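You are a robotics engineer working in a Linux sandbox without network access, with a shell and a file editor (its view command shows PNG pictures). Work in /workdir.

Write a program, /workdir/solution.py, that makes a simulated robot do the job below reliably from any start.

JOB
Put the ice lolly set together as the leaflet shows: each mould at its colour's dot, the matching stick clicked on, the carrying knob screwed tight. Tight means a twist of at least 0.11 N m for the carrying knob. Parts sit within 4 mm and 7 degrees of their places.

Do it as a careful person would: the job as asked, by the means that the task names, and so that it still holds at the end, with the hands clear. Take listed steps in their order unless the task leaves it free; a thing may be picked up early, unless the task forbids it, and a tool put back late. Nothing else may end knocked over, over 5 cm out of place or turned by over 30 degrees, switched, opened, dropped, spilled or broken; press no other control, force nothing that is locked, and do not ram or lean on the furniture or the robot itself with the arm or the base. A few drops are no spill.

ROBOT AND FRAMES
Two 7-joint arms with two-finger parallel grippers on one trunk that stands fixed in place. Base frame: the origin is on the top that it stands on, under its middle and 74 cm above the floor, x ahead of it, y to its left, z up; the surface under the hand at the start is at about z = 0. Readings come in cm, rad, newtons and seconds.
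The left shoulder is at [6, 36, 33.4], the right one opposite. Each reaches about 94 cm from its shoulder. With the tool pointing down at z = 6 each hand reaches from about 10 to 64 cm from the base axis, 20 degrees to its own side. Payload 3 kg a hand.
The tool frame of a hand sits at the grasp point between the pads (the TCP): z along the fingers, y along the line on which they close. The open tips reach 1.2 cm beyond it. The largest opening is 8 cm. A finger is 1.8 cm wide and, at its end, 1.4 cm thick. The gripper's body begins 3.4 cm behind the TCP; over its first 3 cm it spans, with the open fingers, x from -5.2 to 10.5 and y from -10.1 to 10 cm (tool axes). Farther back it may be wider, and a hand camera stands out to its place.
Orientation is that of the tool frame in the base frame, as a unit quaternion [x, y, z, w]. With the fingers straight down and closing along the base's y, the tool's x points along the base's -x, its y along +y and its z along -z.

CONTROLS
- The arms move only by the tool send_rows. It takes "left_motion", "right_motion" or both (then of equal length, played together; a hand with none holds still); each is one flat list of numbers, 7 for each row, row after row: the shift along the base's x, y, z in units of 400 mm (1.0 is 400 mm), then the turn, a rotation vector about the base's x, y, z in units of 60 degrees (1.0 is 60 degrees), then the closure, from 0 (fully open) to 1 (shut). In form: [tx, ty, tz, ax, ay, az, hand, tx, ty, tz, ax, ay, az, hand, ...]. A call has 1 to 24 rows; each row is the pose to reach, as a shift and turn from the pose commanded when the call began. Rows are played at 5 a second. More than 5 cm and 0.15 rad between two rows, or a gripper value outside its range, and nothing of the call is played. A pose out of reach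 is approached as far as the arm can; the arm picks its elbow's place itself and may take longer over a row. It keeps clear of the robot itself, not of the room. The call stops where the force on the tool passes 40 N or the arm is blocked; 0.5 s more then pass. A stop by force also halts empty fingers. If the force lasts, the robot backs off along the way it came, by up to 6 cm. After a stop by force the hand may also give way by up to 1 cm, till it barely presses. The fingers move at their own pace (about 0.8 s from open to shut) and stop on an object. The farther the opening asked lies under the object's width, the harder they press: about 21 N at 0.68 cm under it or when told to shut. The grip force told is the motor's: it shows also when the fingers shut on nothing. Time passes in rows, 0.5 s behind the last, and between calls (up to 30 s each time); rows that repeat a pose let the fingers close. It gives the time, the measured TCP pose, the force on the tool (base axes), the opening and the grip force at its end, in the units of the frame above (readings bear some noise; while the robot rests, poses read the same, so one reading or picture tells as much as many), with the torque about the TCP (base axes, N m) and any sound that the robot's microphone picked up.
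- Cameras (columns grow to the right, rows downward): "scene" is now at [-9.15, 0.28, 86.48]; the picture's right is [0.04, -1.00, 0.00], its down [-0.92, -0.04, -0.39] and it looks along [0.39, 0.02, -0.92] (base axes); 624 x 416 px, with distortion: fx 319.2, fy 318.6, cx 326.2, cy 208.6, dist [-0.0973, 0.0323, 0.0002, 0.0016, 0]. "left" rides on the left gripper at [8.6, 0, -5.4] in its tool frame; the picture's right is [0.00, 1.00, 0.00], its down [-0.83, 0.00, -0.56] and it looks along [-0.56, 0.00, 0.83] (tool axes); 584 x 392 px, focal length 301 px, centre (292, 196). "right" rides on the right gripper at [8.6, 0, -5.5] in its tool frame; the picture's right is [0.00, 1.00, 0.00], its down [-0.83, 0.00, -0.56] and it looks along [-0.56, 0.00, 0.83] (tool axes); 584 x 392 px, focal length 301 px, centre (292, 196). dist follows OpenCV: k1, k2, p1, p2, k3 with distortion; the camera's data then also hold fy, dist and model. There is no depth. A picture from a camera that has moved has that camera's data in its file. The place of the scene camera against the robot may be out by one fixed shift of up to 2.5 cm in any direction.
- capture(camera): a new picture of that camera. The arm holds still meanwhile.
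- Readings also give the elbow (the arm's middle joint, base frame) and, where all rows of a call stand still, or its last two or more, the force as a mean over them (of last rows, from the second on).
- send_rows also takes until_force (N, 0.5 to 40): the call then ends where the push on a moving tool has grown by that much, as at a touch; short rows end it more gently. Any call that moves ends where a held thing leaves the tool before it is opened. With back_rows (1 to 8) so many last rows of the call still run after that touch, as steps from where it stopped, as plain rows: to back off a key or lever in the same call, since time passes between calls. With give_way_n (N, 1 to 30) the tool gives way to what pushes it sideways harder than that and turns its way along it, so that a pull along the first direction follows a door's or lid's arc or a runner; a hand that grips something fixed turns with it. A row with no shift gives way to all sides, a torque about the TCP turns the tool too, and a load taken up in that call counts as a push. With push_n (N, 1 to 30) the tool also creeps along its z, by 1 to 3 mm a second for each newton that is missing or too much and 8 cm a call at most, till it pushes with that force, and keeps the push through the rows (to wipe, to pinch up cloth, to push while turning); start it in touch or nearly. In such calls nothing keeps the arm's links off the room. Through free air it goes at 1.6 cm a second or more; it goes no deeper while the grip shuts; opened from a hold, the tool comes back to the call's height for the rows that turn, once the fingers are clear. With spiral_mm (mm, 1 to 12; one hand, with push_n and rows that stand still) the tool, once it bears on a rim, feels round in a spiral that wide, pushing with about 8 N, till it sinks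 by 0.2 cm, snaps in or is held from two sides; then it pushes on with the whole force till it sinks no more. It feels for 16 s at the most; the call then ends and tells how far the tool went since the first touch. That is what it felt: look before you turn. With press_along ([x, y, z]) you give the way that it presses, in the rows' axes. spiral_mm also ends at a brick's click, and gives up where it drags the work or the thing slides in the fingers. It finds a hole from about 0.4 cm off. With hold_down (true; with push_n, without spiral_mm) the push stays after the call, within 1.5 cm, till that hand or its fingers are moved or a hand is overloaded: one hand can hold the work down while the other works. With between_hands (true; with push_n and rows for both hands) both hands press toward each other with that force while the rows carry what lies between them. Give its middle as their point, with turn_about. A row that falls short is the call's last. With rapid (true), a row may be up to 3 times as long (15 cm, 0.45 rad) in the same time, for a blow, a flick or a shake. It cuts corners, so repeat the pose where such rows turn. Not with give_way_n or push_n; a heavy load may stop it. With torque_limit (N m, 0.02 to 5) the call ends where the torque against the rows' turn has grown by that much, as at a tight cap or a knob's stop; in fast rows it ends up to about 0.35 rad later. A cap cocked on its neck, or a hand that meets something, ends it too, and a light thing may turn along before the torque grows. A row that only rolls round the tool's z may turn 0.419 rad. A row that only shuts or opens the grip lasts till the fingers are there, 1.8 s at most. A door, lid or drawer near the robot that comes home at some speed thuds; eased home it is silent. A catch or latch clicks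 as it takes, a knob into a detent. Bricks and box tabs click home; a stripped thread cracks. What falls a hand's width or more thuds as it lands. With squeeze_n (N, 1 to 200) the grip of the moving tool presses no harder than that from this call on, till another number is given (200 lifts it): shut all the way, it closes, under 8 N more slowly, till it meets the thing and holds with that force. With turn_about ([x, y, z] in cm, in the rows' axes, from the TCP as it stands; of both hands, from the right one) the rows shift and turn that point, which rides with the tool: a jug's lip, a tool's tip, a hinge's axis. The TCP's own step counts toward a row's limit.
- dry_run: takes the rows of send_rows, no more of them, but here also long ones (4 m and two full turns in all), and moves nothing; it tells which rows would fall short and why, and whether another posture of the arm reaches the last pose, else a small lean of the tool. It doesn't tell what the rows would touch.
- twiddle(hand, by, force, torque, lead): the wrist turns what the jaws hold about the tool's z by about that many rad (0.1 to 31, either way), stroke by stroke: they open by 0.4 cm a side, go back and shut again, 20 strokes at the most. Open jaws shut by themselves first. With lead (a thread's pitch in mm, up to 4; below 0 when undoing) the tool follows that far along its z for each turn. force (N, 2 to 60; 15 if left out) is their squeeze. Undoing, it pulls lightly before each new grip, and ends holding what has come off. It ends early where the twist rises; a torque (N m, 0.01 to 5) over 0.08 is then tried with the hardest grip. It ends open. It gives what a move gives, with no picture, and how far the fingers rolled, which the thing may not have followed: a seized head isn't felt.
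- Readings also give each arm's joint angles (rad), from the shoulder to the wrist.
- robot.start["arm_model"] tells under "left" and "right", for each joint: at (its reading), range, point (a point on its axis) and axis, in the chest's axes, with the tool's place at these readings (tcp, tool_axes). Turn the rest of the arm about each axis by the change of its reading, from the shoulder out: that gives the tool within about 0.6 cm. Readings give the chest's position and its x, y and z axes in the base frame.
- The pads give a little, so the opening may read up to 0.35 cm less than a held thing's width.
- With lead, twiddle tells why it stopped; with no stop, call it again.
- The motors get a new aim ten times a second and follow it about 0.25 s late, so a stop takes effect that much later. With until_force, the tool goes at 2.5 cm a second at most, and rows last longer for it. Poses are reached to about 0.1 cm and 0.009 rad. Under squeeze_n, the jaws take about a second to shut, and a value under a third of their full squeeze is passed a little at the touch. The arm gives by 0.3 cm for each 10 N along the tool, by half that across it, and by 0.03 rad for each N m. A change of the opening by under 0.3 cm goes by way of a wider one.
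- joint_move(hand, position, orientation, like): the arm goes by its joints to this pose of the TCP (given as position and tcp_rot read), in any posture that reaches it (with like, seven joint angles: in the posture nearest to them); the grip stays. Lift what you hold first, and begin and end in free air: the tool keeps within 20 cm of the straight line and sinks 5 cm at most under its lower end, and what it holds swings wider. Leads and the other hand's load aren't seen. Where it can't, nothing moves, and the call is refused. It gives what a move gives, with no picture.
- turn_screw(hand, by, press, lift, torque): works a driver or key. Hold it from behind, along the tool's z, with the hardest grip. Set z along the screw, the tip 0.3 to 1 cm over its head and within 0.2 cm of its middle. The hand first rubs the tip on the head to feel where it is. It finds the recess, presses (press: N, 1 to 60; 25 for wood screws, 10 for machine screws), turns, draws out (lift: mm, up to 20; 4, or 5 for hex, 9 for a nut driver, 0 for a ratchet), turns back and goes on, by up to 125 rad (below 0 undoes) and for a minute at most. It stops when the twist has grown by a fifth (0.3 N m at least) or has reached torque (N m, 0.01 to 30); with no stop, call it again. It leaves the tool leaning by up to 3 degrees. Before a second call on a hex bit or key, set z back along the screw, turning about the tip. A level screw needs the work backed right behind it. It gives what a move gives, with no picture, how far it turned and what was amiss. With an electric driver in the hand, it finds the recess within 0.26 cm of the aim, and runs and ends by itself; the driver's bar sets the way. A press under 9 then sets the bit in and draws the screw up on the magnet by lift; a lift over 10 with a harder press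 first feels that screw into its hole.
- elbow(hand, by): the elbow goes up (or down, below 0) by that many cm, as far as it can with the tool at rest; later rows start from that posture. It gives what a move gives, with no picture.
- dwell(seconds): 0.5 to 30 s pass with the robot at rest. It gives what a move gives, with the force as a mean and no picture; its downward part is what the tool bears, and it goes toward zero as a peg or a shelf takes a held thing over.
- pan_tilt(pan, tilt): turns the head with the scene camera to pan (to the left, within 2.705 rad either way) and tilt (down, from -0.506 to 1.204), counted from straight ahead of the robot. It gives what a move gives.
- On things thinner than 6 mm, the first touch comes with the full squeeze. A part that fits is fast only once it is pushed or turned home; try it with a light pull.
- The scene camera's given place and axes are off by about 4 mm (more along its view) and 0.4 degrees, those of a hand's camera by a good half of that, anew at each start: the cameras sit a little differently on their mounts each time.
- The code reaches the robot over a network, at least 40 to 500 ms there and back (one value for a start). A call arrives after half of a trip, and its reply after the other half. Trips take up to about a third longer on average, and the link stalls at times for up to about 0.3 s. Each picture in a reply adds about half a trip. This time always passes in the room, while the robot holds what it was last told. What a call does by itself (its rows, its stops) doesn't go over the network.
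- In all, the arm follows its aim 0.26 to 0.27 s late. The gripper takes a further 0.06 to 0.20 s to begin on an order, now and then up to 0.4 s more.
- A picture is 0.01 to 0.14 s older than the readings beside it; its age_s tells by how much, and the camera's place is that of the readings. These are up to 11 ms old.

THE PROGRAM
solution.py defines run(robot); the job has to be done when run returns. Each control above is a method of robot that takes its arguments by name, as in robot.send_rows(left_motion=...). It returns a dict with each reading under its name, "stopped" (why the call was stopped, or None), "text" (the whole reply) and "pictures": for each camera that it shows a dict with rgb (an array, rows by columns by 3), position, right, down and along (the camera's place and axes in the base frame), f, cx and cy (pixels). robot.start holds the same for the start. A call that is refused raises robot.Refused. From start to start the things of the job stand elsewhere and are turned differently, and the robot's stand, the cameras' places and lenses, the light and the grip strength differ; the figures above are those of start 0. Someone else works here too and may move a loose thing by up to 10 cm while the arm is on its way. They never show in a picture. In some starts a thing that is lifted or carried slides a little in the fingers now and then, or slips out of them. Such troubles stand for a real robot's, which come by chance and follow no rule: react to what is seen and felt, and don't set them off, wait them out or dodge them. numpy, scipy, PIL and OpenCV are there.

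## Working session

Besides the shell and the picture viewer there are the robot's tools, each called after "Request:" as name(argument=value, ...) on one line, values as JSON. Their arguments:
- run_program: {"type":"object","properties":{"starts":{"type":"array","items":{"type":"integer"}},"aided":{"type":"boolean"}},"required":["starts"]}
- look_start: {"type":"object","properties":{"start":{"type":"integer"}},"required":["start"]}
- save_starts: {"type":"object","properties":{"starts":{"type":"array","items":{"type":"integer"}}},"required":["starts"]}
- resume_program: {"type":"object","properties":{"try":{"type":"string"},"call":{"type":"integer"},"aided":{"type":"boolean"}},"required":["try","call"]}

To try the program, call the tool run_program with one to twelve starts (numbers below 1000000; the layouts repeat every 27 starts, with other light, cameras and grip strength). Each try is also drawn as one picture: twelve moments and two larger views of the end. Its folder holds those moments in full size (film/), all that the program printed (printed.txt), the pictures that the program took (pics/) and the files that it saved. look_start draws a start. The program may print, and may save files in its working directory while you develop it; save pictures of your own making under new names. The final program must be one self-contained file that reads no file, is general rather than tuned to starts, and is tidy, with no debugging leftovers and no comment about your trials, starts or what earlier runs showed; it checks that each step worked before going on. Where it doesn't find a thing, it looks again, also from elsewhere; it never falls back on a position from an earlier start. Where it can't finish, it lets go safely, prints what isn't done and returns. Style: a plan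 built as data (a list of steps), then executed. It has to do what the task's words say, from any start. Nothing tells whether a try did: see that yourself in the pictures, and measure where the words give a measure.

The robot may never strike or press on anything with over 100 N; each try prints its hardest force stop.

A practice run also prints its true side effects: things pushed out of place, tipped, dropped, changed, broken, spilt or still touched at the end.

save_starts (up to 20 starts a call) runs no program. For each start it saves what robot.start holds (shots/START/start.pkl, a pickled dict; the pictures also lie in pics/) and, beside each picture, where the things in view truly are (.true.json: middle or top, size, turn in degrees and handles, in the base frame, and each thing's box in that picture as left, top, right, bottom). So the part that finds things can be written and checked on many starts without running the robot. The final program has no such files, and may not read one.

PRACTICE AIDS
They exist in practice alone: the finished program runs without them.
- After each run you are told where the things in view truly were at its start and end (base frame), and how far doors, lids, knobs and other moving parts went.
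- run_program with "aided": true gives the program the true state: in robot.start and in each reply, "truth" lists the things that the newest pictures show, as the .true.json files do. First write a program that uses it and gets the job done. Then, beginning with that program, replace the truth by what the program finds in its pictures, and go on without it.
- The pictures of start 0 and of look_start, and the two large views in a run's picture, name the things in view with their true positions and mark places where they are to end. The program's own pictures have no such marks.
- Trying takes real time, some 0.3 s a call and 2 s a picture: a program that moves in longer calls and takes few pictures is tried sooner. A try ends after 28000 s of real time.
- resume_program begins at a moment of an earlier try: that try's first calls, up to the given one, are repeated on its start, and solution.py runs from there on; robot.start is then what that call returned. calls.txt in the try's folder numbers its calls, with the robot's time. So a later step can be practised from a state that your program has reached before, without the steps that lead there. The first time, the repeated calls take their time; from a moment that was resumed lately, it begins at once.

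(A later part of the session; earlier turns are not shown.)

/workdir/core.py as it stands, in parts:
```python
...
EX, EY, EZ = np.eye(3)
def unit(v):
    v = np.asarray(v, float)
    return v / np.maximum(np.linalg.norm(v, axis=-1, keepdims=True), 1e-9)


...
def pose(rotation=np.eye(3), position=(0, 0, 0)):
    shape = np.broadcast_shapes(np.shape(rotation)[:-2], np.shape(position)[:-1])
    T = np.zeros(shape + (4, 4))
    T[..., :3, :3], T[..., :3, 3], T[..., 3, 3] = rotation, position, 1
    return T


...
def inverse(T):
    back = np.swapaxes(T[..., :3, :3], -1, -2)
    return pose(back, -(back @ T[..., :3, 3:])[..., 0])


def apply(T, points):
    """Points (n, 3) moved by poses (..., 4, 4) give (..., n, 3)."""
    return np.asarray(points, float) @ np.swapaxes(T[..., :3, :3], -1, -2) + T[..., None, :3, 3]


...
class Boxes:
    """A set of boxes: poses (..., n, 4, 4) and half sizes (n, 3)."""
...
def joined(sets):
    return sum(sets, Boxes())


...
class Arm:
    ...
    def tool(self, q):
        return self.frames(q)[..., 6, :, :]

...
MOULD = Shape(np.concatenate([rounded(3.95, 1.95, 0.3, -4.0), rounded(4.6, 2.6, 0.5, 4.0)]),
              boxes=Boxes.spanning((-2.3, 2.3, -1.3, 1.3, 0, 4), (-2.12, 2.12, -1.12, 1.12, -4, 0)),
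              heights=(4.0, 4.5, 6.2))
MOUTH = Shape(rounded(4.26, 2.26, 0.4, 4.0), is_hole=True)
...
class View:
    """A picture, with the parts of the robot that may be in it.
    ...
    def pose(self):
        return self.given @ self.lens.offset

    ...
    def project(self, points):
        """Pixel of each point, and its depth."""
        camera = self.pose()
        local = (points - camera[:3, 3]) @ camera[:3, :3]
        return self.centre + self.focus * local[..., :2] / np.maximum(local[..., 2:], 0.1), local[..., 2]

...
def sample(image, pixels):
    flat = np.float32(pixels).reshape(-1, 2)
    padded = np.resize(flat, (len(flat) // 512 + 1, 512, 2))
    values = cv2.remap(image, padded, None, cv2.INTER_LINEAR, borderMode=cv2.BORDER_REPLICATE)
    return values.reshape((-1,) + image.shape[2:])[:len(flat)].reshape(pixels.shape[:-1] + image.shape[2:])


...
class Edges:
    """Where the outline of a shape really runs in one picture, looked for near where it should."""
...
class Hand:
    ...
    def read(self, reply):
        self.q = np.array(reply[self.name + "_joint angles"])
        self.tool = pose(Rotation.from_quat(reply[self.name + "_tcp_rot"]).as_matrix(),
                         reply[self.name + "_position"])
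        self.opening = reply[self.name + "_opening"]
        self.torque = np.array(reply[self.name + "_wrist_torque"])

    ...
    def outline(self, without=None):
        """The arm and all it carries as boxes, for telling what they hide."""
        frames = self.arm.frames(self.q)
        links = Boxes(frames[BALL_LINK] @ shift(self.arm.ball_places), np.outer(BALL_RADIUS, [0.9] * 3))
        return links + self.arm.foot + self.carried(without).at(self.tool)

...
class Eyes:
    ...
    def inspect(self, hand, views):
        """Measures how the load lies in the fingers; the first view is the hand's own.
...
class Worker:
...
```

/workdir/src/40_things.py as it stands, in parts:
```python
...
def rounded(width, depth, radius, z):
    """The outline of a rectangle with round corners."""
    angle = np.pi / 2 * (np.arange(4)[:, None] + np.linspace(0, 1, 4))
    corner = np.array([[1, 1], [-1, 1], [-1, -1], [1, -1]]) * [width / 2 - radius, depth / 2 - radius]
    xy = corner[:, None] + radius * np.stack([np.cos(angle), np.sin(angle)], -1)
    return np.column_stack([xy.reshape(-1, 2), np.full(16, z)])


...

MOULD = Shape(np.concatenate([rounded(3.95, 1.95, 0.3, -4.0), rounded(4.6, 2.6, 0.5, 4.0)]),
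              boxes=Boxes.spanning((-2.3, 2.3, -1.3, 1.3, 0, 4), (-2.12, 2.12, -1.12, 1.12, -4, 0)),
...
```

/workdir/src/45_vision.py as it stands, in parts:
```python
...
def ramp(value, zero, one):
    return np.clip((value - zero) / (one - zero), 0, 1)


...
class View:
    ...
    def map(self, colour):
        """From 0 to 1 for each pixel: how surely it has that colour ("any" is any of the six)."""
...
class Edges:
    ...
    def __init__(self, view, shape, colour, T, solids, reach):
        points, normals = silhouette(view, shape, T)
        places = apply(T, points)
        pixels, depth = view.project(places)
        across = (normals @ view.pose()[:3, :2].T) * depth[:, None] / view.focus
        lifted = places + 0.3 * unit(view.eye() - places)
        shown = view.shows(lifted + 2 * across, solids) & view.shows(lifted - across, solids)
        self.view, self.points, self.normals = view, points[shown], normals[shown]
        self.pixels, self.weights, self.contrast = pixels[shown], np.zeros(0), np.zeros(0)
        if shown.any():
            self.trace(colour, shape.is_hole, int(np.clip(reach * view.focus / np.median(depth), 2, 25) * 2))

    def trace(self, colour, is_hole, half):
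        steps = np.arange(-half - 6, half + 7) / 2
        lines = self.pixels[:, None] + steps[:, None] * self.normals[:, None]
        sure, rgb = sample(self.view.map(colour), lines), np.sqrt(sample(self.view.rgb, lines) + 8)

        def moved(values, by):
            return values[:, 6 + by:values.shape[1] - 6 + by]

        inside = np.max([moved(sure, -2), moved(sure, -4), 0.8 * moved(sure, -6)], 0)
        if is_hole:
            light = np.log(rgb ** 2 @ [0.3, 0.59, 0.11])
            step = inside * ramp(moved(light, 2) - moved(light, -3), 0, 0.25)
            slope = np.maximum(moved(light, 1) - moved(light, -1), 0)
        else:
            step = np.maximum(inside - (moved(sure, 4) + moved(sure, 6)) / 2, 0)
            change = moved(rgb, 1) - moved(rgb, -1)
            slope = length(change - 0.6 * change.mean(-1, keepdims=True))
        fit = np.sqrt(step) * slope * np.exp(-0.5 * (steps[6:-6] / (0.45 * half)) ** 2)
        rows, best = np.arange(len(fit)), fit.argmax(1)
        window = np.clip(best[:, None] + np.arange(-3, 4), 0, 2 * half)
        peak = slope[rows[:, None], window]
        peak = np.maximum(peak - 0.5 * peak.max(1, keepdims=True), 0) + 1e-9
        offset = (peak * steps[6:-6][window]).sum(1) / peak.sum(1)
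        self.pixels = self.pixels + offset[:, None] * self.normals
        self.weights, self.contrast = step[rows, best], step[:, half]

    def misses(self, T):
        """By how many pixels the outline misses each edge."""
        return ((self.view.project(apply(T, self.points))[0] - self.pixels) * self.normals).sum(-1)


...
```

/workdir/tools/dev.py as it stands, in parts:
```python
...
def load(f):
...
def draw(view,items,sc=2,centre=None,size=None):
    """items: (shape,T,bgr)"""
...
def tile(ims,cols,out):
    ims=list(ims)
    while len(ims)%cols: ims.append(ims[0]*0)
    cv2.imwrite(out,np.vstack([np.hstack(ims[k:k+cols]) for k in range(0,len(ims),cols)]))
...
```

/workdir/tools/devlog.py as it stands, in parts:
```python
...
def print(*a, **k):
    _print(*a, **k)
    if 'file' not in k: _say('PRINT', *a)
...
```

```bash
cd /workdir && cat tools/devlog.py tools/dev.py tools/testplan.py build.py py; ls runs
```

```text
# ---- development logging (never part of the final program)
import pickle, time, traceback
np.set_printoptions(precision=2, suppress=True, linewidth=200)
_LOG = dict(events=[], pics=[]); _OUT = open('dev.txt', 'w'); _S = dict(truth={}, t=0.0, n=0, w=None)
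def _say(*a): print(f"[{_S['n']} {_S['t']:.0f}s]", *a, file=_OUT, flush=True)
def _true(part):
    return _S['truth'].get('carrying knob' if part.name == 'knob' else 'lolly rack' if part.name == 'rack' else part.name.replace(' ', ' lolly '))
def _err(part, T):
    t = _true(part)
    if t is None or T is None: return ''
    yaw = (np.degrees(np.arctan2(T[1, 0], T[0, 0])) - t['yaw'] + 90) % 180 - 90
    return f" ERR {T[:3, 3] - t['centre']} tilt {np.degrees(np.arccos(T[2, 2].clip(-1, 1))):.0f}/{t['tilt']} yaw {yaw:.0f}"
def _state(w):
    s = w.scene
    return dict(parts={n: (p.pose, p.match, p.is_set) for n, p in s.parts.items()}, rack=s.rack.pose, stand=s.stand.pose, leaf=s.leaflet.pose,
                heaps=(s.heaps.T, s.heaps.half), table=(s.back, s.right, s.left),
                hands={h.name: dict(q=h.q, tool=h.tool, opening=h.opening, held=h.held, load=h.load and h.load.name, release=h.release, off=h.lens.offset, gains=h.lens.gains) for h in w.robot.hands})
class _Link:
    def __init__(s, link): s.link, s.start, s.Refused = link, link.start, link.Refused
    def __getattr__(s, name):
        def call(**k):
            _S['n'] += 1
            try: r = getattr(s.link, name)(**k)
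            except s.link.Refused as e:
                _say('REFUSED', name, str(e)[:200]); raise
            _S['t'] = r.get('time', _S['t'])
            if name == 'capture':
                _S['truth'] = {t['name']: t for t in r.get('truth') or []}
                p = dict(r['pictures'][k['camera']]); p['rgb'] = cv2.imencode('.png', np.asarray(p['rgb']))[1]
                _LOG['pics'].append(dict(n=_S['n'], cam=k['camera'], pic=p, truth=_S['truth'], state=_state(_S['w'])))
                _say('  pic', len(_LOG['pics']) - 1, k['camera'])
            else:
                h = k.get('hand') or ('left' if 'left_motion' in k else 'right')
                _say('  ', name, h, np.array(r[h + '_position']), 'o', r[h + '_opening'], 'F', r[h + '_wrist_force'], 'Tz', r[h + '_wrist_torque'][2],
                     {a: b for a, b in k.items() if a not in ('hand', 'position', 'like', 'orientation') and 'motion' not in a} or '', r['stopped'] or '', r.get('heard') or '',
                     f"dq {np.abs(np.array(r[h + '_joint angles']) - k['like']).max():.2f}" if 'like' in k else '')
            return r
        return call
def _wrap(cls, name, show):
    f = getattr(cls, name)
    def g(self, *a, **k):
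        t = time.process_time(); r = f(self, *a, **k)
        _say(name, show(self, r, *a, **k), f'({time.process_time() - t:.1f}s)'); return r
    setattr(cls, name, g)
def _grip(g, sh):
    b = grips_of(sh)[g.number]
    return f"z{b.tool[2, 3]:.1f} w{g.width} p{np.degrees(np.arccos(-b.tool[2, 2].clip(-1, 1))):.0f} s{g.short} k{np.degrees(apart(b.tool, g.tool)[1]):.0f}"
_wrap(Planner, 'pick', lambda s, r, p: (_LOG['events'].append(('pick', p.name, _state(_S['w']))), f'{p.name} {r[0].name} {_grip(r[1], p.shape)} q{r[2]}')[1])
_wrap(Planner, 'passing', lambda s, r, g, o: f'{_grip(r[0], g.load.shape)}')
_wrap(Eyes, 'survey', lambda s, r, o: (_LOG['events'].append(('survey', '', _state(_S['w']))), ' '.join(f'{n[:3]}{n.split()[-1][0]}:{p.match:.2f}' for n, p in s.scene.parts.items()))[1])
_wrap(Eyes, 'refit', lambda s, r, p, v, *a: f'{p.name} {r[1]:.2f} moved {difference(p.pose, r[0])}' + _err(p, r[0]))
_wrap(Eyes, 'inspect', lambda s, r, h, v: f'{h.load.name} {r and round(r, 2)} held {h.held[:3, 3]} z{h.held[:3, 2]}' + _err(h.load, h.tool @ h.held))
_wrap(Eyes, 'find_seat', lambda s, r, h, v, seat: f'{r[:3, 3]}' + (_err(s.scene.parts[h.load.colour + ' mould'], raised(r, -3.1)) if h.load.shape is STICK else _err(s.scene.rack, raised(s.scene.rack.pose, 3.2))))
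_wrap(Eyes, 'sits_right', lambda s, r, p, v: f'{p.name} {r} off {(inverse(s.scene.rack.pose @ p.seat) @ p.pose)[:3, 3]}' + _err(p, p.pose))
_winit = Worker.__init__
def _init(self, link): _winit(self, link); _S['w'] = self
Worker.__init__ = _init
_print = print
def print(*a, **k):
    _print(*a, **k)
    if 'file' not in k: _say('PRINT', *a)
_run = run
def run(robot):
    try: _run(_Link(robot))
    except Exception: print(traceback.format_exc()[-900:])
    finally:
        _LOG['events'].append(('end', '', _state(_S['w']))); pickle.dump(_LOG, open('log.pkl', 'wb')); _print(f"calls {_S['n']} pics {len(_LOG['pics'])} cpu {time.process_time():.0f}")
import sys; sys.path[:0]=['/workdir','/workdir/tools']
from core import *
import pickle,glob,time,re
def truth(L): return {t['name']:t for l in L for t in (l.get('truth') or [])}
def tp(t,z=None): return flat_pose(t['centre'][0],t['centre'][1],np.radians(t['yaw']),t['centre'][2] if z is None else z)
def load(f):
    L=pickle.load(open(f,'rb')); s=int(re.search(r'start(\d+)',f).group(1))
    d=pickle.load(open(f'/workdir/shots/{s%27}/start.pkl','rb')); hands=[Hand(h,d) for h in HANDS]
    lens={h:Lens() for h in HANDS}; V=[]
    for l in L:
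        if l['cam']=='scene': continue
        for h in hands: h.q=l['q'][h.name]; h.tool=l['tool'][h.name]; h.opening=l['opening'][h.name]
        v=View(l['pic'],l['tool'][l['cam']],lens[l['cam']],joined(h.outline() for h in hands)); v.tag=l['tag']; v.cam=l['cam']; v.log=l; V.append(v)
    return V,lens,truth(L),d,hands
def draw(view,items,sc=2,centre=None,size=None):
    """items: (shape,T,bgr)"""
    im=cv2.resize(view.rgb[...,::-1].astype(np.uint8),None,fx=sc,fy=sc,interpolation=cv2.INTER_CUBIC)
    for shape,T,col in items:
        if T is None: continue
        p,n=silhouette(view,shape,T)
        for u,v in (view.project(apply(T,p))[0]+.5)*sc:
            if abs(u)<1e4 and abs(v)<1e4: cv2.circle(im,(int(u),int(v)),1,col,-1)
    if centre is not None:
        u,v=((view.project(np.asarray(centre))[0])*sc).clip(-1e4,1e4); im=cv2.warpAffine(im,np.float32([[1,0,size/2-u],[0,1,size/2-v]]),(size,size))
    return im
def tile(ims,cols,out):
    ims=list(ims)
    while len(ims)%cols: ims.append(ims[0]*0)
    cv2.imwrite(out,np.vstack([np.hstack(ims[k:k+cols]) for k in range(0,len(ims),cols)]))
FILES=sorted(glob.glob('/workdir/runs/008_*/log.pkl'),key=lambda f:int(re.search(r'start(\d+)',f).group(1)))
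from dev import *
from multiprocessing import Pool
class Link:
    def __init__(s,d): s.start=d
def setup(f):
    s=int(re.search(r'start(\d+)',f).group(1)); d=pickle.load(open(f'/workdir/shots/{s%27}/start.pkl','rb'))
    F=pickle.load(open(f[:-7]+'found.pkl','rb')); sc=Scene(d); sc.unseen=Boxes()
    sc.rack.pose,sc.leaflet.pose,sc.stand.pose=F['rack'],F['leaf'],F['stand']; sc.heaps=Boxes(*F['heaps']); sc.back,sc.right,sc.left=F['table']
    for n,p in sc.parts.items(): p.pose,p.match=F['res'][n]
    R=Robot(Link(d),sc)
    for h in R.hands: h.q=RESTING.copy(); h.tool=h.arm.tool(h.q)
    return s,sc,R,Planner(R)
def desc(g,sh):
    b=grips_of(sh)[g.number]; return f"z{b.tool[2,3]:.1f}w{g.width}p{np.degrees(np.arccos(-b.tool[2,2].clip(-1,1))):.0f}"+(f"s{g.short}" if g.short else '')+(f"k{np.degrees(apart(b.tool,g.tool)[1]):.0f}" if g.cost>b.cost else '')
def one(f):
    s,sc,R,P=setup(f); out=[]; t0=time.time()
    for n in [f'{c} {k}' for k in ('mould','stick') for c in ('yellow','orange','red','purple','blue','green')]+['knob']:
        p=sc.parts[n]; t=time.time(); o=f'{n[:3]}{n.split()[-1][0]} t{np.degrees(np.arccos(p.pose[2,2])):.0f}: '
        try:
            h,g,q,w=P.pick(p); o+=h.name[0]+desc(g,p.shape)+(f' out{w[0].round(0)}' if length(w[0])>1 else '')
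            p.pose=None; h.load,h.held,h.opening=p,inverse(grips_of(p.shape).tool[g.number]),g.width; k=0
            for k in range(3):
                c,q,seat=P.settings(h,p,grips_of(p.shape).tool[g.number][None],[g.opening])
                if c[0]<np.inf: break
                g,qa,Ta,qb,Tb=P.passing(h,g.opening); h.load=None; h=R.other(h); h.load,h.held,h.opening=p,inverse(grips_of(p.shape).tool[g.number]),g.width; o+=' > '+h.name[0]+desc(g,p.shape)
            o+=f' set{c[0]:.1f}'; odd=k or c[0]>1.5 or g.cost>0.7
        except Trouble as e: o+=' TROUBLE '+str(e); odd=1
        for h in R.hands: h.load=None
        p.pose=sc.rack.pose@p.seat
        if odd: out.append('\n   '+o+f' {time.time()-t:.0f}s')
    return f'start {s} {time.time()-t0:.0f}s'+''.join(out)
if __name__=='__main__':
    print([len(grips_of(s)) for s in (MOULD,STICK,KNOB)])
    fs=[f for f in FILES if not any(a.isdigit() for a in sys.argv) or re.search(r'start(\d+)',f).group(1) in sys.argv]
    for o in Pool(2).imap(one,fs): print(o,flush=True)
import glob,sys
def build(out='solution.py',extra=(),upto='99'):
    parts=[open(f).read().strip('\n') for f in sorted(glob.glob('/workdir/src/*.py')) if f.split('/')[-1][:2]<=upto]+[open(f).read().strip('\n') for f in extra]
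    open('/workdir/'+out,'w').write('\n\n\n'.join(parts)+'\n')
if __name__=='__main__':
    build('core.py'); build('solution.py',sys.argv[1:])
#!/bin/bash
cd /workdir; OMP_NUM_THREADS=1 OPENBLAS_NUM_THREADS=1 PYTHONPATH=$PYTHONPATH:/workdir:/workdir/tools exec python "$@"
003_start0
004_start0
005_start13
005_start15
006_start3
006_start4
007_start13
008_start0
008_start1
008_start11
008_start14
008_start15
008_start17
008_start19
008_start2
008_start23
008_start24
008_start6
008_start9
009_start15
009_start2
009_start23
009_start24
```

```bash
cd /workdir && cat > tools/rl.py <<'EOF'
"""Replay loader for runs made with devlog."""
from dev import *
class Link:
    def __init__(s,d): s.start=d
class Run:
    def __init__(s,name):
        s.dir=f'/workdir/runs/{name}' if not name.startswith('/') else name
        s.start=int(re.search(r'start(\d+)',name).group(1)); s.L=pickle.load(open(s.dir+'/log.pkl','rb'))
        s.d=s.L.get('start') or pickle.load(open(f'/workdir/shots/{s.start%27}/start.pkl','rb')); s.pics=s.L['pics']; s.events=s.L['events']
    def worker(s,st):
        w=Worker(Link(s.d)); sc=w.scene
        sc.rack.pose,sc.stand.pose,sc.leaflet.pose=st['rack'],st['stand'],st['leaf']; sc.heaps=Boxes(*st['heaps']); sc.back,sc.right,sc.left=st['table']
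        if st['leaf'] is not None: sc.unseen=Boxes(); sc.outdated=False
        for n,p in sc.parts.items(): p.pose,p.match,p.is_set=st['parts'][n]
        for h in w.robot.hands:
            x=st['hands'][h.name]; h.q,h.tool,h.opening,h.held,h.release=x['q'],x['tool'],x['opening'],x['held'],x['release']; h.aim=h.tool
            h.load=sc.parts[x['load']] if x['load'] else None; h.lens.offset,h.lens.gains=x['off'],x['gains']
        return w
    def view(s,k,w=None,of_load=True):
        """worker at picture k (or the lenses of w), hand, view, truth"""
        P=s.pics[k]; w2=s.worker(P['state']); h=w2.robot.hands[P['cam']=='right']
        p=dict(P['pic']); p['rgb']=cv2.imdecode(p['rgb'],1)
        ld=next((x.load for x in w2.robot.hands if x.load),None) if of_load else None
        v=View(p,h.tool,(w or w2).robot.hands[P['cam']=='right'].lens,joined(x.outline(ld) for x in w2.robot.hands)); v.k=k
        return w2,h,v,P['truth']
def tname(n): return 'carrying knob' if n=='knob' else 'lolly rack' if n=='rack' else n.replace(' ',' lolly ')
EOF
grep -v "send_rows\|joint_move" runs/009_start15/dev.txt | cut -c1-220 | sed -n 10,60p
```

```text
[37 96s]   pic 9 left
[41 105s]   pic 10 right
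[43 109s]   pic 11 right
[43 109s] survey redm:0.87 oram:0.78 yelm:0.87 grem:0.87 blum:0.86 purm:0.88 reds:0.81 oras:0.64 yels:0.47 gres:0.86 blus:0.86 purs:0.80 knok:0.78 (30.1s)
[43 109s] pick yellow mould right z3.6 w2.5 p0 s0.0 k0 q[ 1.21  0.52 -0.05  1.88  0.04  0.74 -0.25] (3.8s)
[46 118s]   pic 12 right
[46 118s] refit yellow mould 1.00 moved [-0.03 -0.15  0.11 -0.02  0.    0.  ] ERR [ 0.08 -0.25  0.16] tilt 1/0 yaw -0 (0.1s)
[53 131s]   pic 13 right
[53 131s] inspect yellow mould 0.78 held [-0.3   0.01  3.71] z[ 0.03 -0.02 -1.  ] ERR [0.07 0.16 0.06] tilt 1/1 yaw -2 (0.1s)
[55 136s]   pic 14 right
[55 136s] inspect yellow mould 0.66 held [-1.11  0.12  4.11] z[ 0.08 -0.02 -1.  ] ERR [ 0.67 -0.67 -0.42] tilt 3/1 yaw -2 (2.3s)
[55 136s] find_seat [32.03 -2.51  4.5 ] ERR [0.03 0.01 0.  ] tilt 0/0 yaw 0 (0.1s)
[59 146s] PRINT Trying to set the yellow mould at its dot: it did not go into its seat.
[60 146s]   pic 15 right
[60 146s] inspect yellow mould 0.66 held [-1.39  0.14  4.25] z[ 0.09 -0.02 -1.  ] ERR [ 0.94 -0.79 -0.68] tilt 1/3 yaw -3 (2.4s)
[65 161s]   pic 16 right
[65 161s] inspect yellow mould 0.7 held [-0.75 -0.07  3.91] z[ 0.06 -0.01 -1.  ] ERR [-0.34  0.49 -0.3 ] tilt 2/4 yaw 0 (0.3s)
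[65 161s] find_seat [32.12 -2.46  4.5 ] ERR [0.11 0.06 0.  ] tilt 0/0 yaw 0 (0.1s)
[69 169s] PRINT Trying to set the yellow mould at its dot: it did not go into its seat.
[70 169s]   pic 17 right
[70 169s] inspect yellow mould 0.71 held [-1.07 -0.1   4.06] z[ 0.08 -0.   -1.  ] ERR [-0.47  0.77 -0.42] tilt 1/2 yaw 2 (0.3s)
[72 172s]   pic 18 right
[72 172s] inspect yellow mould 0.7 held [-1.12 -0.08  4.09] z[ 0.08 -0.01 -1.  ] ERR [-0.56  0.8  -0.4 ] tilt 1/3 yaw 2 (0.1s)
[72 172s] find_seat [32.07 -2.45  4.5 ] ERR [0.06 0.06 0.  ] tilt 0/0 yaw 0 (0.1s)
[76 180s] PRINT Trying to set the yellow mould at its dot: it did not go into its seat.
[77 180s]   pic 19 right
[77 180s] inspect yellow mould 0.72 held [-1.14 -0.07  4.1 ] z[ 0.08 -0.01 -1.  ] ERR [-0.53  0.74 -0.47] tilt 1/3 yaw 3 (0.2s)
[79 183s]   pic 20 right
[79 183s] inspect yellow mould 0.73 held [-1.14 -0.06  4.09] z[ 0.08 -0.01 -1.  ] ERR [-0.54  0.72 -0.54] tilt 1/4 yaw 2 (0.2s)
[79 183s] find_seat [32.11 -2.49  4.5 ] ERR [0.11 0.04 0.  ] tilt 0/0 yaw 0 (0.1s)
[83 191s] PRINT Trying to set the yellow mould at its dot: it did not go into its seat.
[84 191s]   pic 21 right
[84 191s] inspect yellow mould 0.73 held [-1.08 -0.04  4.06] z[ 0.08 -0.01 -1.  ] ERR [-0.44  0.75 -0.36] tilt 1/4 yaw 3 (0.1s)
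[86 193s]   pic 22 right
[86 193s] inspect yellow mould 0.73 held [-1.22 -0.07  4.13] z[ 0.08 -0.01 -1.  ] ERR [-0.56  0.84 -0.48] tilt 0/4 yaw 3 (0.1s)
[86 193s] find_seat [32.1  -2.45  4.5 ] ERR [0.09 0.07 0.  ] tilt 0/0 yaw 0 (0.1s)
[90 202s] PRINT Trying to set the yellow mould at its dot: it did not go into its seat.
[91 202s]   pic 23 right
[91 202s] inspect yellow mould 0.72 held [-1.21 -0.07  4.13] z[ 0.08 -0.01 -1.  ] ERR [-0.57  0.83 -0.52] tilt 1/4 yaw 3 (0.1s)
[93 204s]   pic 24 right
[93 204s] inspect yellow mould 0.73 held [-1.11 -0.05  4.08] z[ 0.08 -0.01 -1.  ] ERR [-0.53  0.78 -0.4 ] tilt 1/4 yaw 3 (0.2s)
[93 204s] find_seat [32.09 -2.46  4.5 ] ERR [0.09 0.06 0.  ] tilt 0/0 yaw 0 (0.1s)
[97 212s] PRINT Trying to set the yellow mould at its dot: it did not go into its seat.
[98 212s]   pic 25 right
[98 212s] inspect yellow mould 0.73 held [-1.26 -0.08  4.15] z[ 0.09 -0.01 -1.  ] ERR [-0.53  0.89 -0.55] tilt 1/3 yaw 3 (0.1s)
[100 214s]   pic 26 right
[100 214s] inspect yellow mould 0.73 held [-1.1  -0.05  4.07] z[ 0.08 -0.01 -1.  ] ERR [-0.56  0.71 -0.49] tilt 2/4 yaw 4 (0.1s)
[100 214s] find_seat [32.1  -2.47  4.5 ] ERR [ 0.09  0.04 -0.  ] tilt 0/0 yaw 0 (0.1s)
[104 222s] PRINT Trying to set the yellow mould at its dot: it did not go into its seat.
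[105 222s]   pic 27 right
[105 222s] inspect yellow mould 0.73 held [-1.12 -0.05  4.08] z[ 0.08 -0.01 -1.  ] ERR [-0.5   0.72 -0.41] tilt 2/4 yaw 3 (0.2s)
```

```bash
cd /workdir && cat > /tmp/a.py <<'EOF'
from rl import *
R=Run('009_start15'); ims=[]
for k in (12,13,14,16):
    w,h,v,tr=R.view(k); t=tr['yellow lolly mould']; T=tp(t)
    print(k,t['centre'],t['yaw'],t['tilt'], (inverse(h.tool)@T)[:3,3])
    ims.append(draw(v,[(MOULD,T,(255,0,0)),(MOUTH,T,(0,0,255))],3,T[:3,3]+2*EZ,700))
tile(ims,2,'view/a.png')
EOF
./py /tmp/a.py
```

```text
12 [31.4, 22.4, 4.5] -100.0 0 [-0.07708432  0.08988676  8.6098013 ]
13 [31.4, 22.4, 12.4] -100.0 1 [-0.13274076  0.05511057  3.77796807]
14 [32.0, -2.3, 12.5] 135.0 1 [-0.14571959  0.09860103  3.71617325]
16 [32.9, -3.3, 13.2] -45.0 4 [-0.14354506  0.03130629  3.67312057]
```

View /workdir/view/a.png

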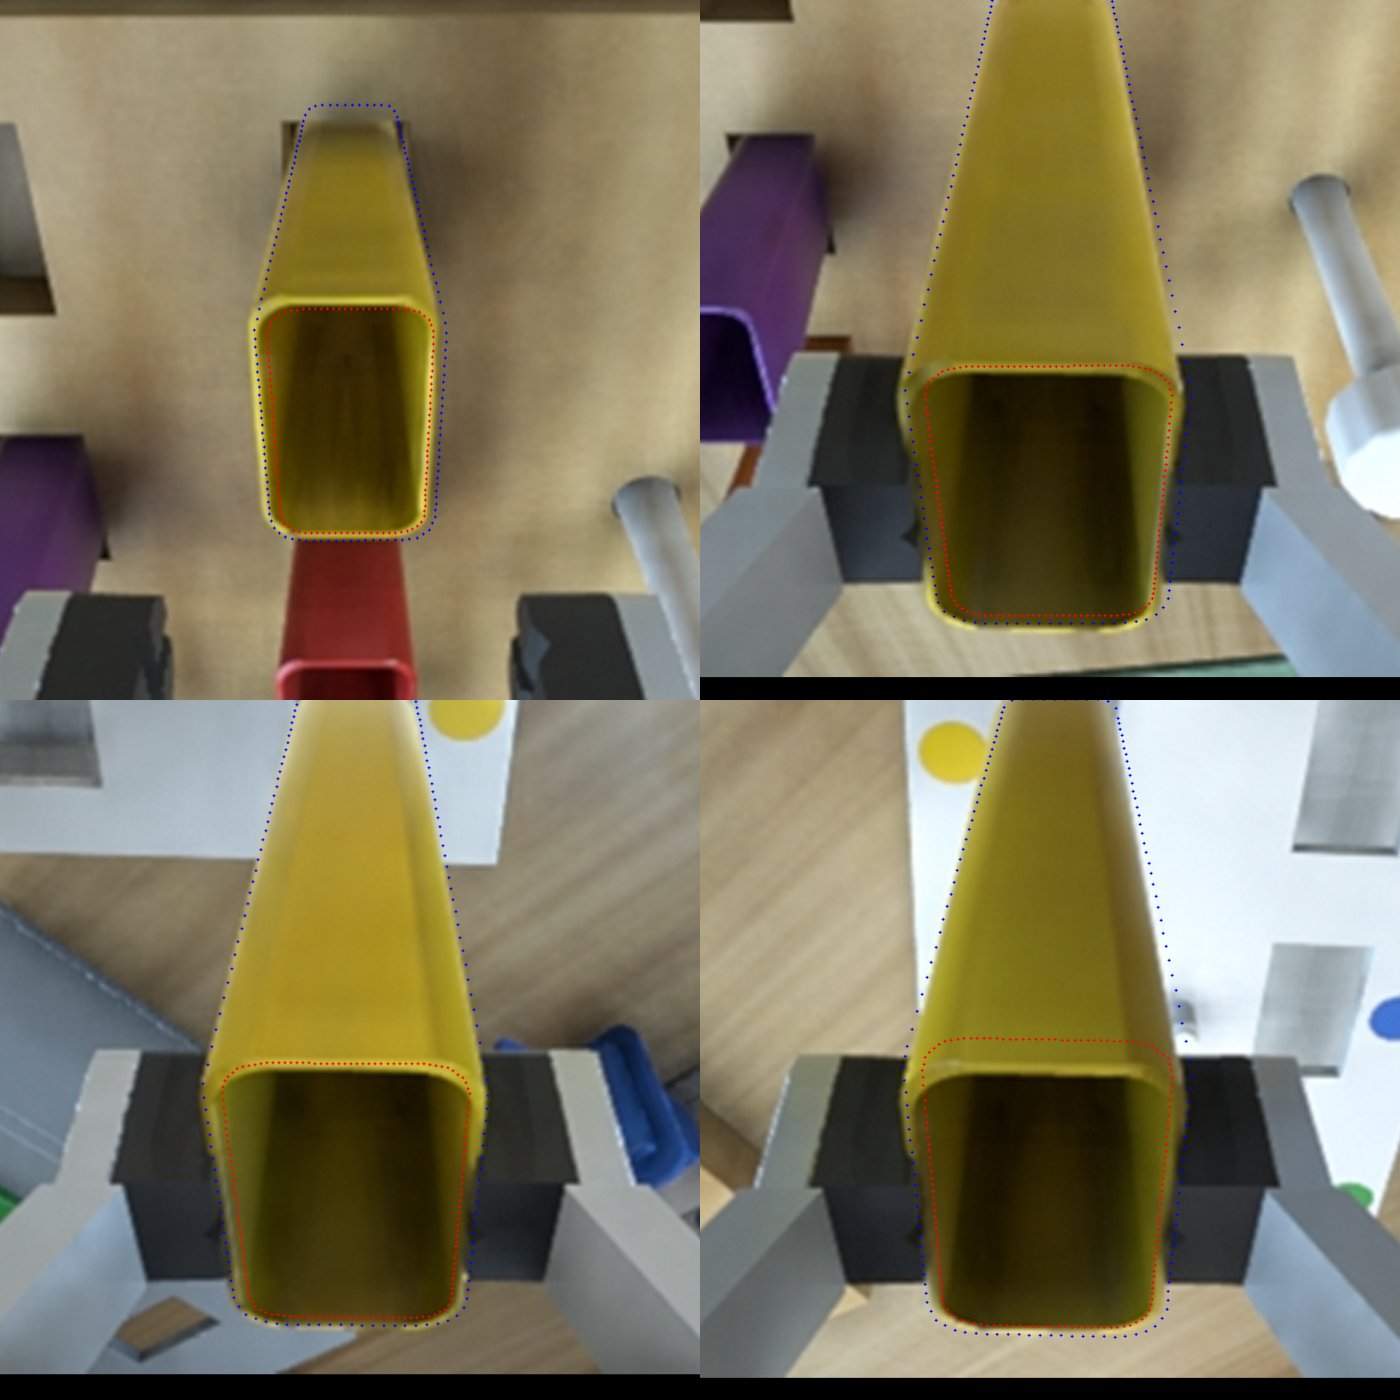

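```bash
cd /workdir && cat >> tools/rl.py <<'EOF'
def show_edges(v,edges,T,sc=3,centre=None,size=(500,900)):
    im=cv2.resize(v.rgb[...,::-1].astype(np.uint8),None,fx=sc,fy=sc,interpolation=cv2.INTER_CUBIC)
    for e in edges:
        if e.view is not v: continue
        for (u,x),wt in zip((e.pixels+.5)*sc,e.weights):
            if wt>0.05: cv2.circle(im,(int(u),int(x)),1+int(wt>0.5),(0,0,255),-1)
        for u,x in (v.project(apply(T,e.points))[0]+.5)*sc: cv2.circle(im,(int(u),int(x)),1,(255,0,0),-1)
    u,x=((v.project(np.asarray(T[:3,3] if centre is None else centre))[0])*sc).clip(-1e4,1e4)
    return cv2.warpAffine(im,np.float32([[1,0,size[0]/2-u],[0,1,size[1]/2-x]]),size)
EOF
cat > /tmp/a.py <<'EOF'
from rl import *
ims=[]
for r,k in (('009_start15',13),('009_start15',14),('009_start23',14),('009_start2',14)):
    R=Run(r)
    w,h,v,tr=R.view(k); t=tr['yellow lolly mould']; T=tp(t)
    print(k,t['centre'],t['yaw'],t['tilt'], (inverse(h.tool)@T)[:3,3], h.held[:3,3], h.lens.offset[:3,3])
    E=[Edges(v,s,'yellow',T,Boxes(),0.4) for s in (MOULD,MOUTH)]
    ims.append(show_edges(v,E,T,4,T[:3,3]+1*EZ,(480,1000)))
tile(ims,4,'view/a.png')
EOF
./py /tmp/a.py
```

```text
13 [31.4, 22.4, 12.4] -100.0 1 [-0.13274076  0.05511057  3.77796807] [-0.  -0.   3.6] [ 0.03860985 -0.04938616 -0.05073626]
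14 [32.0, -2.3, 12.5] 135.0 1 [-0.14571959  0.09860103  3.71617325] [-0.30447278  0.014126    3.71489741] [ 0.03860985 -0.04938616 -0.05073626]
14 [31.5, -0.3, 12.7] -1.0 2 [-0.05136603  0.03482211  3.48996403] [-0.22198269  0.04379721  3.6994802 ] [-0.03205076  0.11220266  0.0776488 ]
14 [26.8, 13.0, 12.6] 14.0 1 [-2.03540003e-01  1.75356920e-03  3.70636863e+00] [-0.3306444   0.01919583  3.80812633] [-0.01913332  0.02349193 -0.39523492]
```

View /workdir/view/a.png

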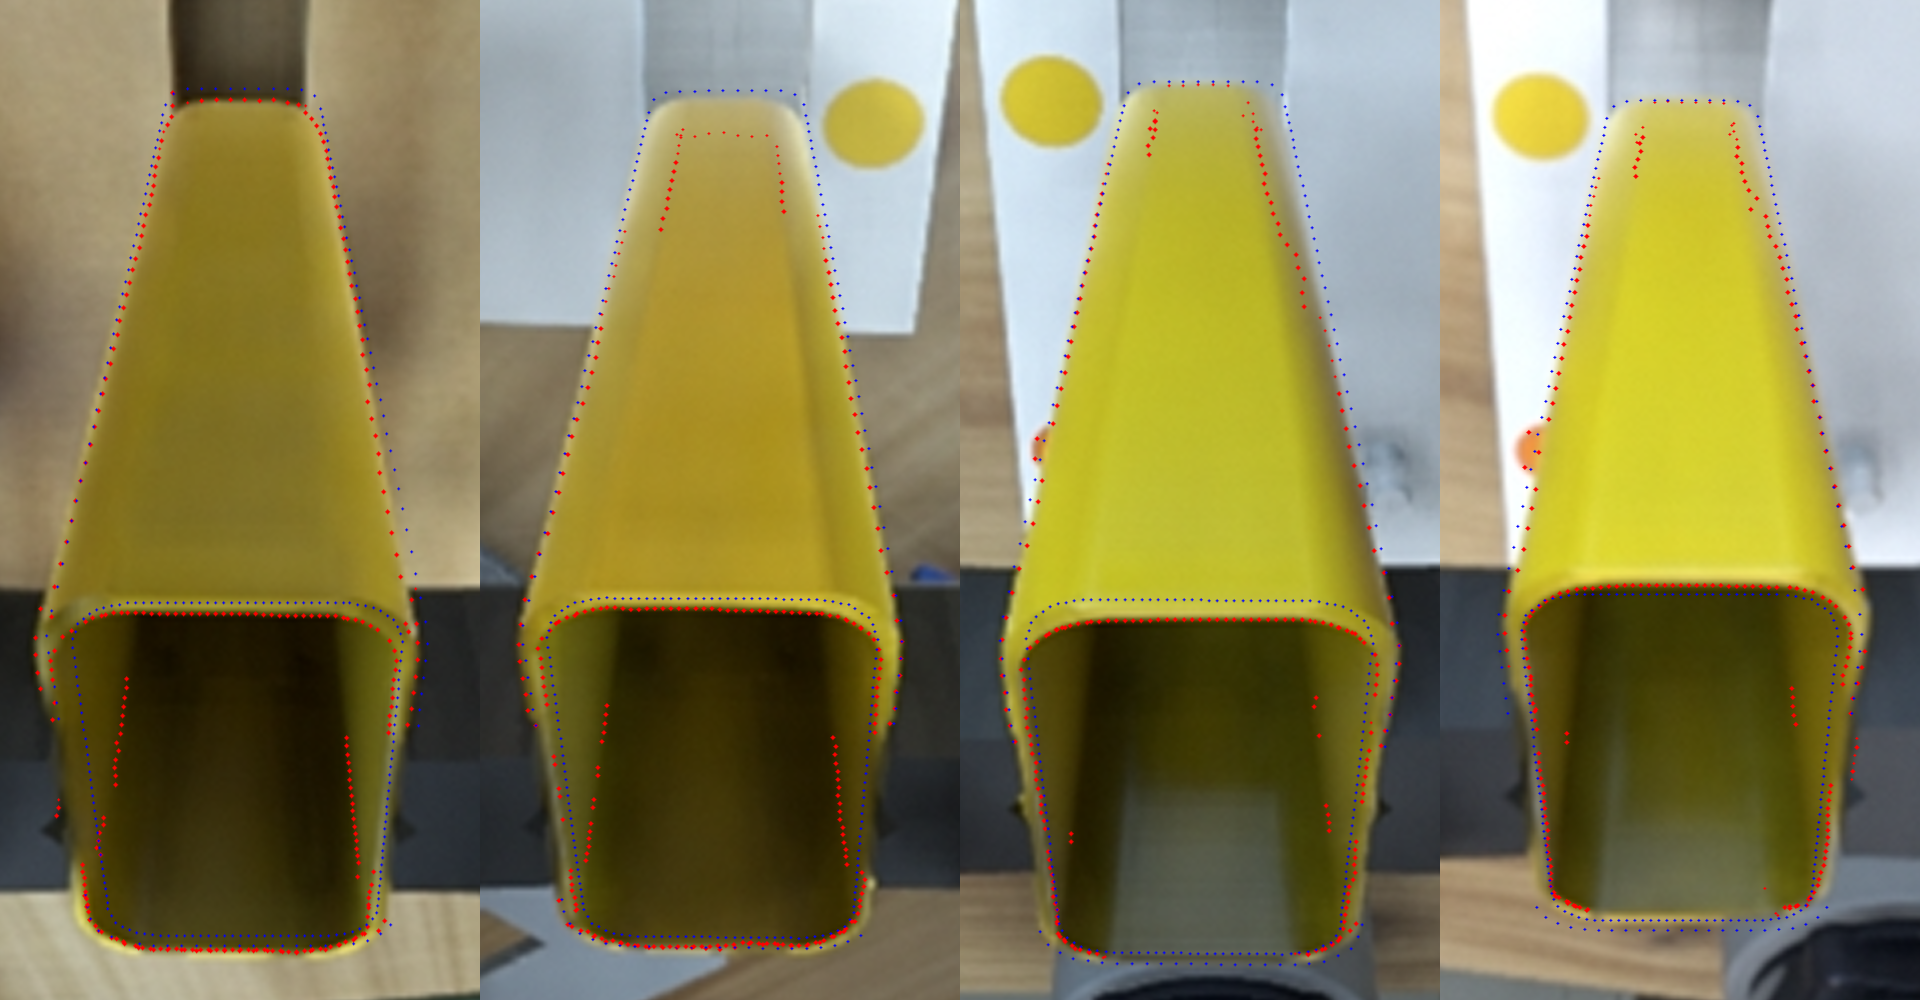

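```bash
cd /workdir && cat > /tmp/a.py <<'EOF'
from rl import *
np.set_printoptions(linewidth=220,precision=2,suppress=True)
for r,k in (('009_start15',13),('009_start15',14),('009_start23',14),('009_start2',14)):
    R=Run(r)
    w,h,v,tr=R.view(k); t=tr['yellow lolly mould']; T=tp(t)
    s=np.sign((inverse(T)@v.pose())[0,3])
    p=v.project(apply(T,[[s*1.975,0,-4]]))[0][0]
    for nm,p0,d in (('bottom',p,np.array([0,-1.])),('side',p+[17,14],np.array([1,-.2]))):
        L=p0+np.arange(-12,7)[:,None]*d
        rgb=sample(v.rgb,L)*h.lens.gains; q=np.sqrt(rgb+8)
        print(r,k,nm); print(' lum',rgb.mean(1).round().astype(int)); print(' tnt',(100*(q@unit([1,0.7,-1.7]))/q.mean(1)).round().astype(int))
EOF
./py /tmp/a.py
```

```text
009_start15 13 bottom
 lum [107 109 111 111 112 113 116 119 114  81  50  45  50  52  54  57  59  62  66]
 tnt [38 37 36 35 35 34 33 30 27 29 30 22 17 16 16 15 15 14 14]
009_start15 13 side
 lum [102 102 102 103 102 103 104 107 110 115 120 124 131 139 146 147 138 130 131]
 tnt [41 41 41 41 42 42 41 40 38 37 35 34 32 30 27 23 19 15 13]
009_start15 14 bottom
 lum [142 145 148 149 150 151 154 154 155 159 162 158 160 163 162 163 163 164 166]
 tnt [23 22 21 21 20 19 18 17 15 12  7  2 -2 -3 -3 -3 -3 -3 -3]
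009_start15 14 side
 lum [137 137 140 138 139 140 139 144 151 159 167 175 186 198 207 204 196 195 198]
 tnt [26 25 25 25 25 23 22 19 16 14 13 11 11  9  7  3 -1 -3 -2]
009_start23 14 bottom
 lum [142 144 146 145 147 148 149 152 153 155 159 167 184 187 186 183 184 185 183]
 tnt [33 31 30 29 28 28 27 25 24 23 19 11  2 -2 -4 -4 -4 -4 -4]
009_start23 14 side
 lum [139 139 140 140 140 138 137 136 137 140 142 145 152 161 169 179 188 191 191]
 tnt [37 37 36 35 34 33 31 28 24 20 16 12  9  6  3  0 -2 -4 -4]
009_start2 14 bottom
 lum [154 154 155 157 159 161 162 163 164 165 167 173 183 192 196 197 197 196 194]
 tnt [35 34 33 31 30 29 28 27 26 25 22 16  9  3 -2 -4 -4 -4 -4]
009_start2 14 side
 lum [152 151 151 152 152 153 153 153 156 156 159 164 168 175 183 187 190 193 196]
 tnt [39 39 39 38 38 37 36 33 30 26 22 18 14 10  7  3  0 -3 -4]
```

```bash
cd /workdir && python - <<'EOF'
import re
p='src/45_vision.py'; s=open(p).read()
a=s.index("        if shown.any():\n            self.trace"); b=s.index("    def misses(self, T):")
s=s[:a]+'''        if shown.any():
            scale = 2 * view.focus / np.median(depth)
            self.trace(colour, shape.is_hole, int(np.clip(reach * scale, 4, 50)), int(np.clip(0.4 * scale, 6, 24)))

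    def trace(self, colour, is_hole, half, gloss):
        """Searches half steps of half a pixel to each side.  Gloss may pale so many steps of a rim."""
        steps = np.arange(-half - gloss, half + gloss + 1) / 2
        lines = self.pixels[:, None] + steps[:, None] * self.normals[:, None]
        sure, rgb = sample(self.view.map(colour), lines), np.sqrt(sample(self.view.rgb, lines) + 8)

        def moved(values, by):
            return values[..., gloss + by:values.shape[-1] - gloss + by]

        inside = np.max([moved(sure, -by) * (1 if by < 6 else 0.8) for by in range(2, gloss + 1, 2)], 0)
        if is_hole:
            light = np.log(rgb ** 2 @ [0.3, 0.59, 0.11])
            step = np.maximum(inside, moved(sure, 3)) * ramp(moved(light, 2) - moved(light, -3), 0, 0.25)
            slope = np.maximum(moved(light, 1) - moved(light, -1), 0)
        else:
            step = np.maximum(inside - (moved(sure, 4) + moved(sure, 6)) / 2, 0)
            change = moved(rgb.transpose(2, 0, 1), 1) - moved(rgb.transpose(2, 0, 1), -1)
            slope = np.linalg.norm(change - 0.6 * change.mean(0), axis=0)
        steps = moved(steps, 0)
        fit = np.sqrt(step) * slope * np.exp(-0.5 * (steps / (0.45 * half)) ** 2)
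        rows, best = np.arange(len(fit)), fit.argmax(1)
        window = np.clip(best[:, None] + np.arange(-3, 4), 0, 2 * half)
        peak = slope[rows[:, None], window]
        peak = np.maximum(peak - 0.5 * peak.max(1, keepdims=True), 0) + 1e-9
        offset = (peak * steps[window]).sum(1) / peak.sum(1)
        self.pixels = self.pixels + offset[:, None] * self.normals
        self.weights, self.contrast = step[rows, best], step[:, half]

'''+s[b:]
open(p,'w').write(s)
p='src/40_things.py'; s=open(p).read()
s=s.replace("rounded(3.95, 1.95, 0.3, -4.0)","rounded(3.95, 1.95, 0.45, -4.0)")
open(p,'w').write(s)
EOF
./py build.py tools/devlog.py
cat > /tmp/b.py <<'EOF'
from rl import *
np.set_printoptions(linewidth=220,precision=2,suppress=True)
ims=[]
for r in ('009_start15','009_start23','009_start2'):
    R=Run(r)
    for k in (13,14,15,16,17,20,24):
        w,h,v,tr=R.view(k); t=tr['yellow lolly mould']; T=tp(t)
        h.held=pose(np.round(h.held[:3,:3]),(0,0,3.6))
        s=w.eyes.inspect(h,[v]); E=h.tool@h.held
        print(r,k,round(s,2),'held',h.held[:3,3],h.held[:3,2],'true',(inverse(h.tool)@T)[:3,3],'err',(inverse(h.tool)@T)[:3,3]-h.held[:3,3],'tilt',t['tilt'],round(np.degrees(np.arccos(E[2,2])),1))
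        if k==14 or (k==13 and '15' in r): ims.append(show_edges(v,[Edges(v,s,'yellow',E,Boxes(),0.15) for s in (MOULD,MOUTH)],E,4,T[:3,3]+1*EZ,(480,1000)))
tile(ims,4,'view/a.png')
EOF
./py /tmp/b.py
```

```text
009_start15 13 0.82 held [-0.22  0.03  3.68] [ 0.03 -0.02 -1.  ] true [-0.13  0.06  3.78] err [0.09 0.03 0.1 ] tilt 1 1.0
009_start15 14 0.76 held [-0.2   0.01  3.67] [ 0.03 -0.01 -1.  ] true [-0.15  0.1   3.72] err [0.05 0.09 0.05] tilt 1 0.3
009_start15 15 0.74 held [-0.22  0.    3.69] [ 0.02 -0.01 -1.  ] true [-0.12  0.01  3.67] err [ 0.1   0.01 -0.02] tilt 3 3.2
009_start15 16 0.8 held [-0.29  0.01  3.7 ] [ 0.03 -0.02 -1.  ] true [-0.14  0.03  3.67] err [ 0.15  0.02 -0.03] tilt 4 3.6
009_start15 17 0.77 held [-0.26  0.    3.69] [ 0.03 -0.01 -1.  ] true [-0.16  0.08  3.7 ] err [0.11 0.08 0.01] tilt 2 1.8
009_start15 20 0.8 held [-0.29  0.02  3.69] [ 0.03 -0.02 -1.  ] true [-0.2  -0.    3.63] err [ 0.09 -0.02 -0.07] tilt 4 3.0
009_start15 24 0.77 held [-0.3   0.02  3.7 ] [ 0.03 -0.01 -1.  ] true [-0.15  0.04  3.75] err [0.15 0.02 0.05] tilt 4 3.0
009_start23 13 0.8 held [-0.17  0.04  3.67] [ 0.03 -0.01 -1.  ] true [-0.1  -0.    3.72] err [ 0.07 -0.05  0.04] tilt 1 1.0
009_start23 14 0.69 held [-0.12 -0.02  3.45] [ 0.02  0.   -1.  ] true [-0.05  0.03  3.49] err [0.07 0.05 0.04] tilt 2 1.2
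009_start23 15 0.68 held [-0.12 -0.02  3.45] [ 0.02  0.   -1.  ] true [-0.02 -0.    3.46] err [0.09 0.02 0.01] tilt 6 4.7
009_start23 16 0.77 held [-0.12 -0.02  3.48] [ 0.01 -0.   -1.  ] true [-0.07 -0.01  3.49] err [0.05 0.01 0.01] tilt 6 5.3
009_start23 17 0.76 held [-0.13 -0.02  3.49] [ 0.01 -0.   -1.  ] true [-0.04  0.04  3.51] err [0.09 0.06 0.02] tilt 1 1.5
009_start23 20 0.77 held [-0.11 -0.02  3.48] [ 0.01 -0.   -1.  ] true [-0.08  0.01  3.4 ] err [ 0.03  0.03 -0.08] tilt 6 5.6
009_start23 24 0.64 held [-0.91  0.    4.15] [ 0.23 -0.01 -0.97] true [ 3.81 -0.02 13.9 ] err [ 4.72 -0.02  9.75] tilt 1 2.9
009_start2 13 0.8 held [-0.24  0.03  3.76] [ 0.02 -0.   -1.  ] true [-0.18  0.01  3.78] err [ 0.06 -0.01  0.02] tilt 0 nan
009_start2 14 0.7 held [-0.26  0.    3.72] [ 0.03  0.   -1.  ] true [-0.2   0.    3.71] err [ 0.06 -0.   -0.01] tilt 1 0.4
009_start2 15 0.69 held [-0.26  0.    3.73] [ 0.03  0.   -1.  ] true [-0.2  -0.03  3.77] err [ 0.07 -0.04  0.03] tilt 1 nan
009_start2 16 0.69 held [-0.27  0.01  3.74] [ 0.03  0.   -1.  ] true [-0.16 -0.03  3.72] err [ 0.1  -0.04 -0.02] tilt 2 0.7
009_start2 17 0.69 held [-0.28 -0.    3.76] [ 0.03  0.   -1.  ] true [-0.17 -0.    3.82] err [ 0.1  -0.    0.06] tilt 2 0.7
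009_start2 20 0.69 held [-0.27  0.    3.75] [ 0.03  0.   -1.  ] true [-0.21 -0.    3.78] err [ 0.06 -0.01  0.04] tilt 2 1.0
009_start2 24 0.82 held [-0.18  0.03  3.72] [ 0.02  0.   -1.  ] true [-0.2  -0.03  3.7 ] err [-0.02 -0.05 -0.02] tilt 1 0.8/tmp/b.py:10: RuntimeWarning: invalid value encountered in arccos
  print(r,k,round(s,2),'held',h.held[:3,3],h.held[:3,2],'true',(inverse(h.tool)@T)[:3,3],'err',(inverse(h.tool)@T)[:3,3]-h.held[:3,3],'tilt',t['tilt'],round(np.degrees(np.arccos(E[2,2])),1))
```

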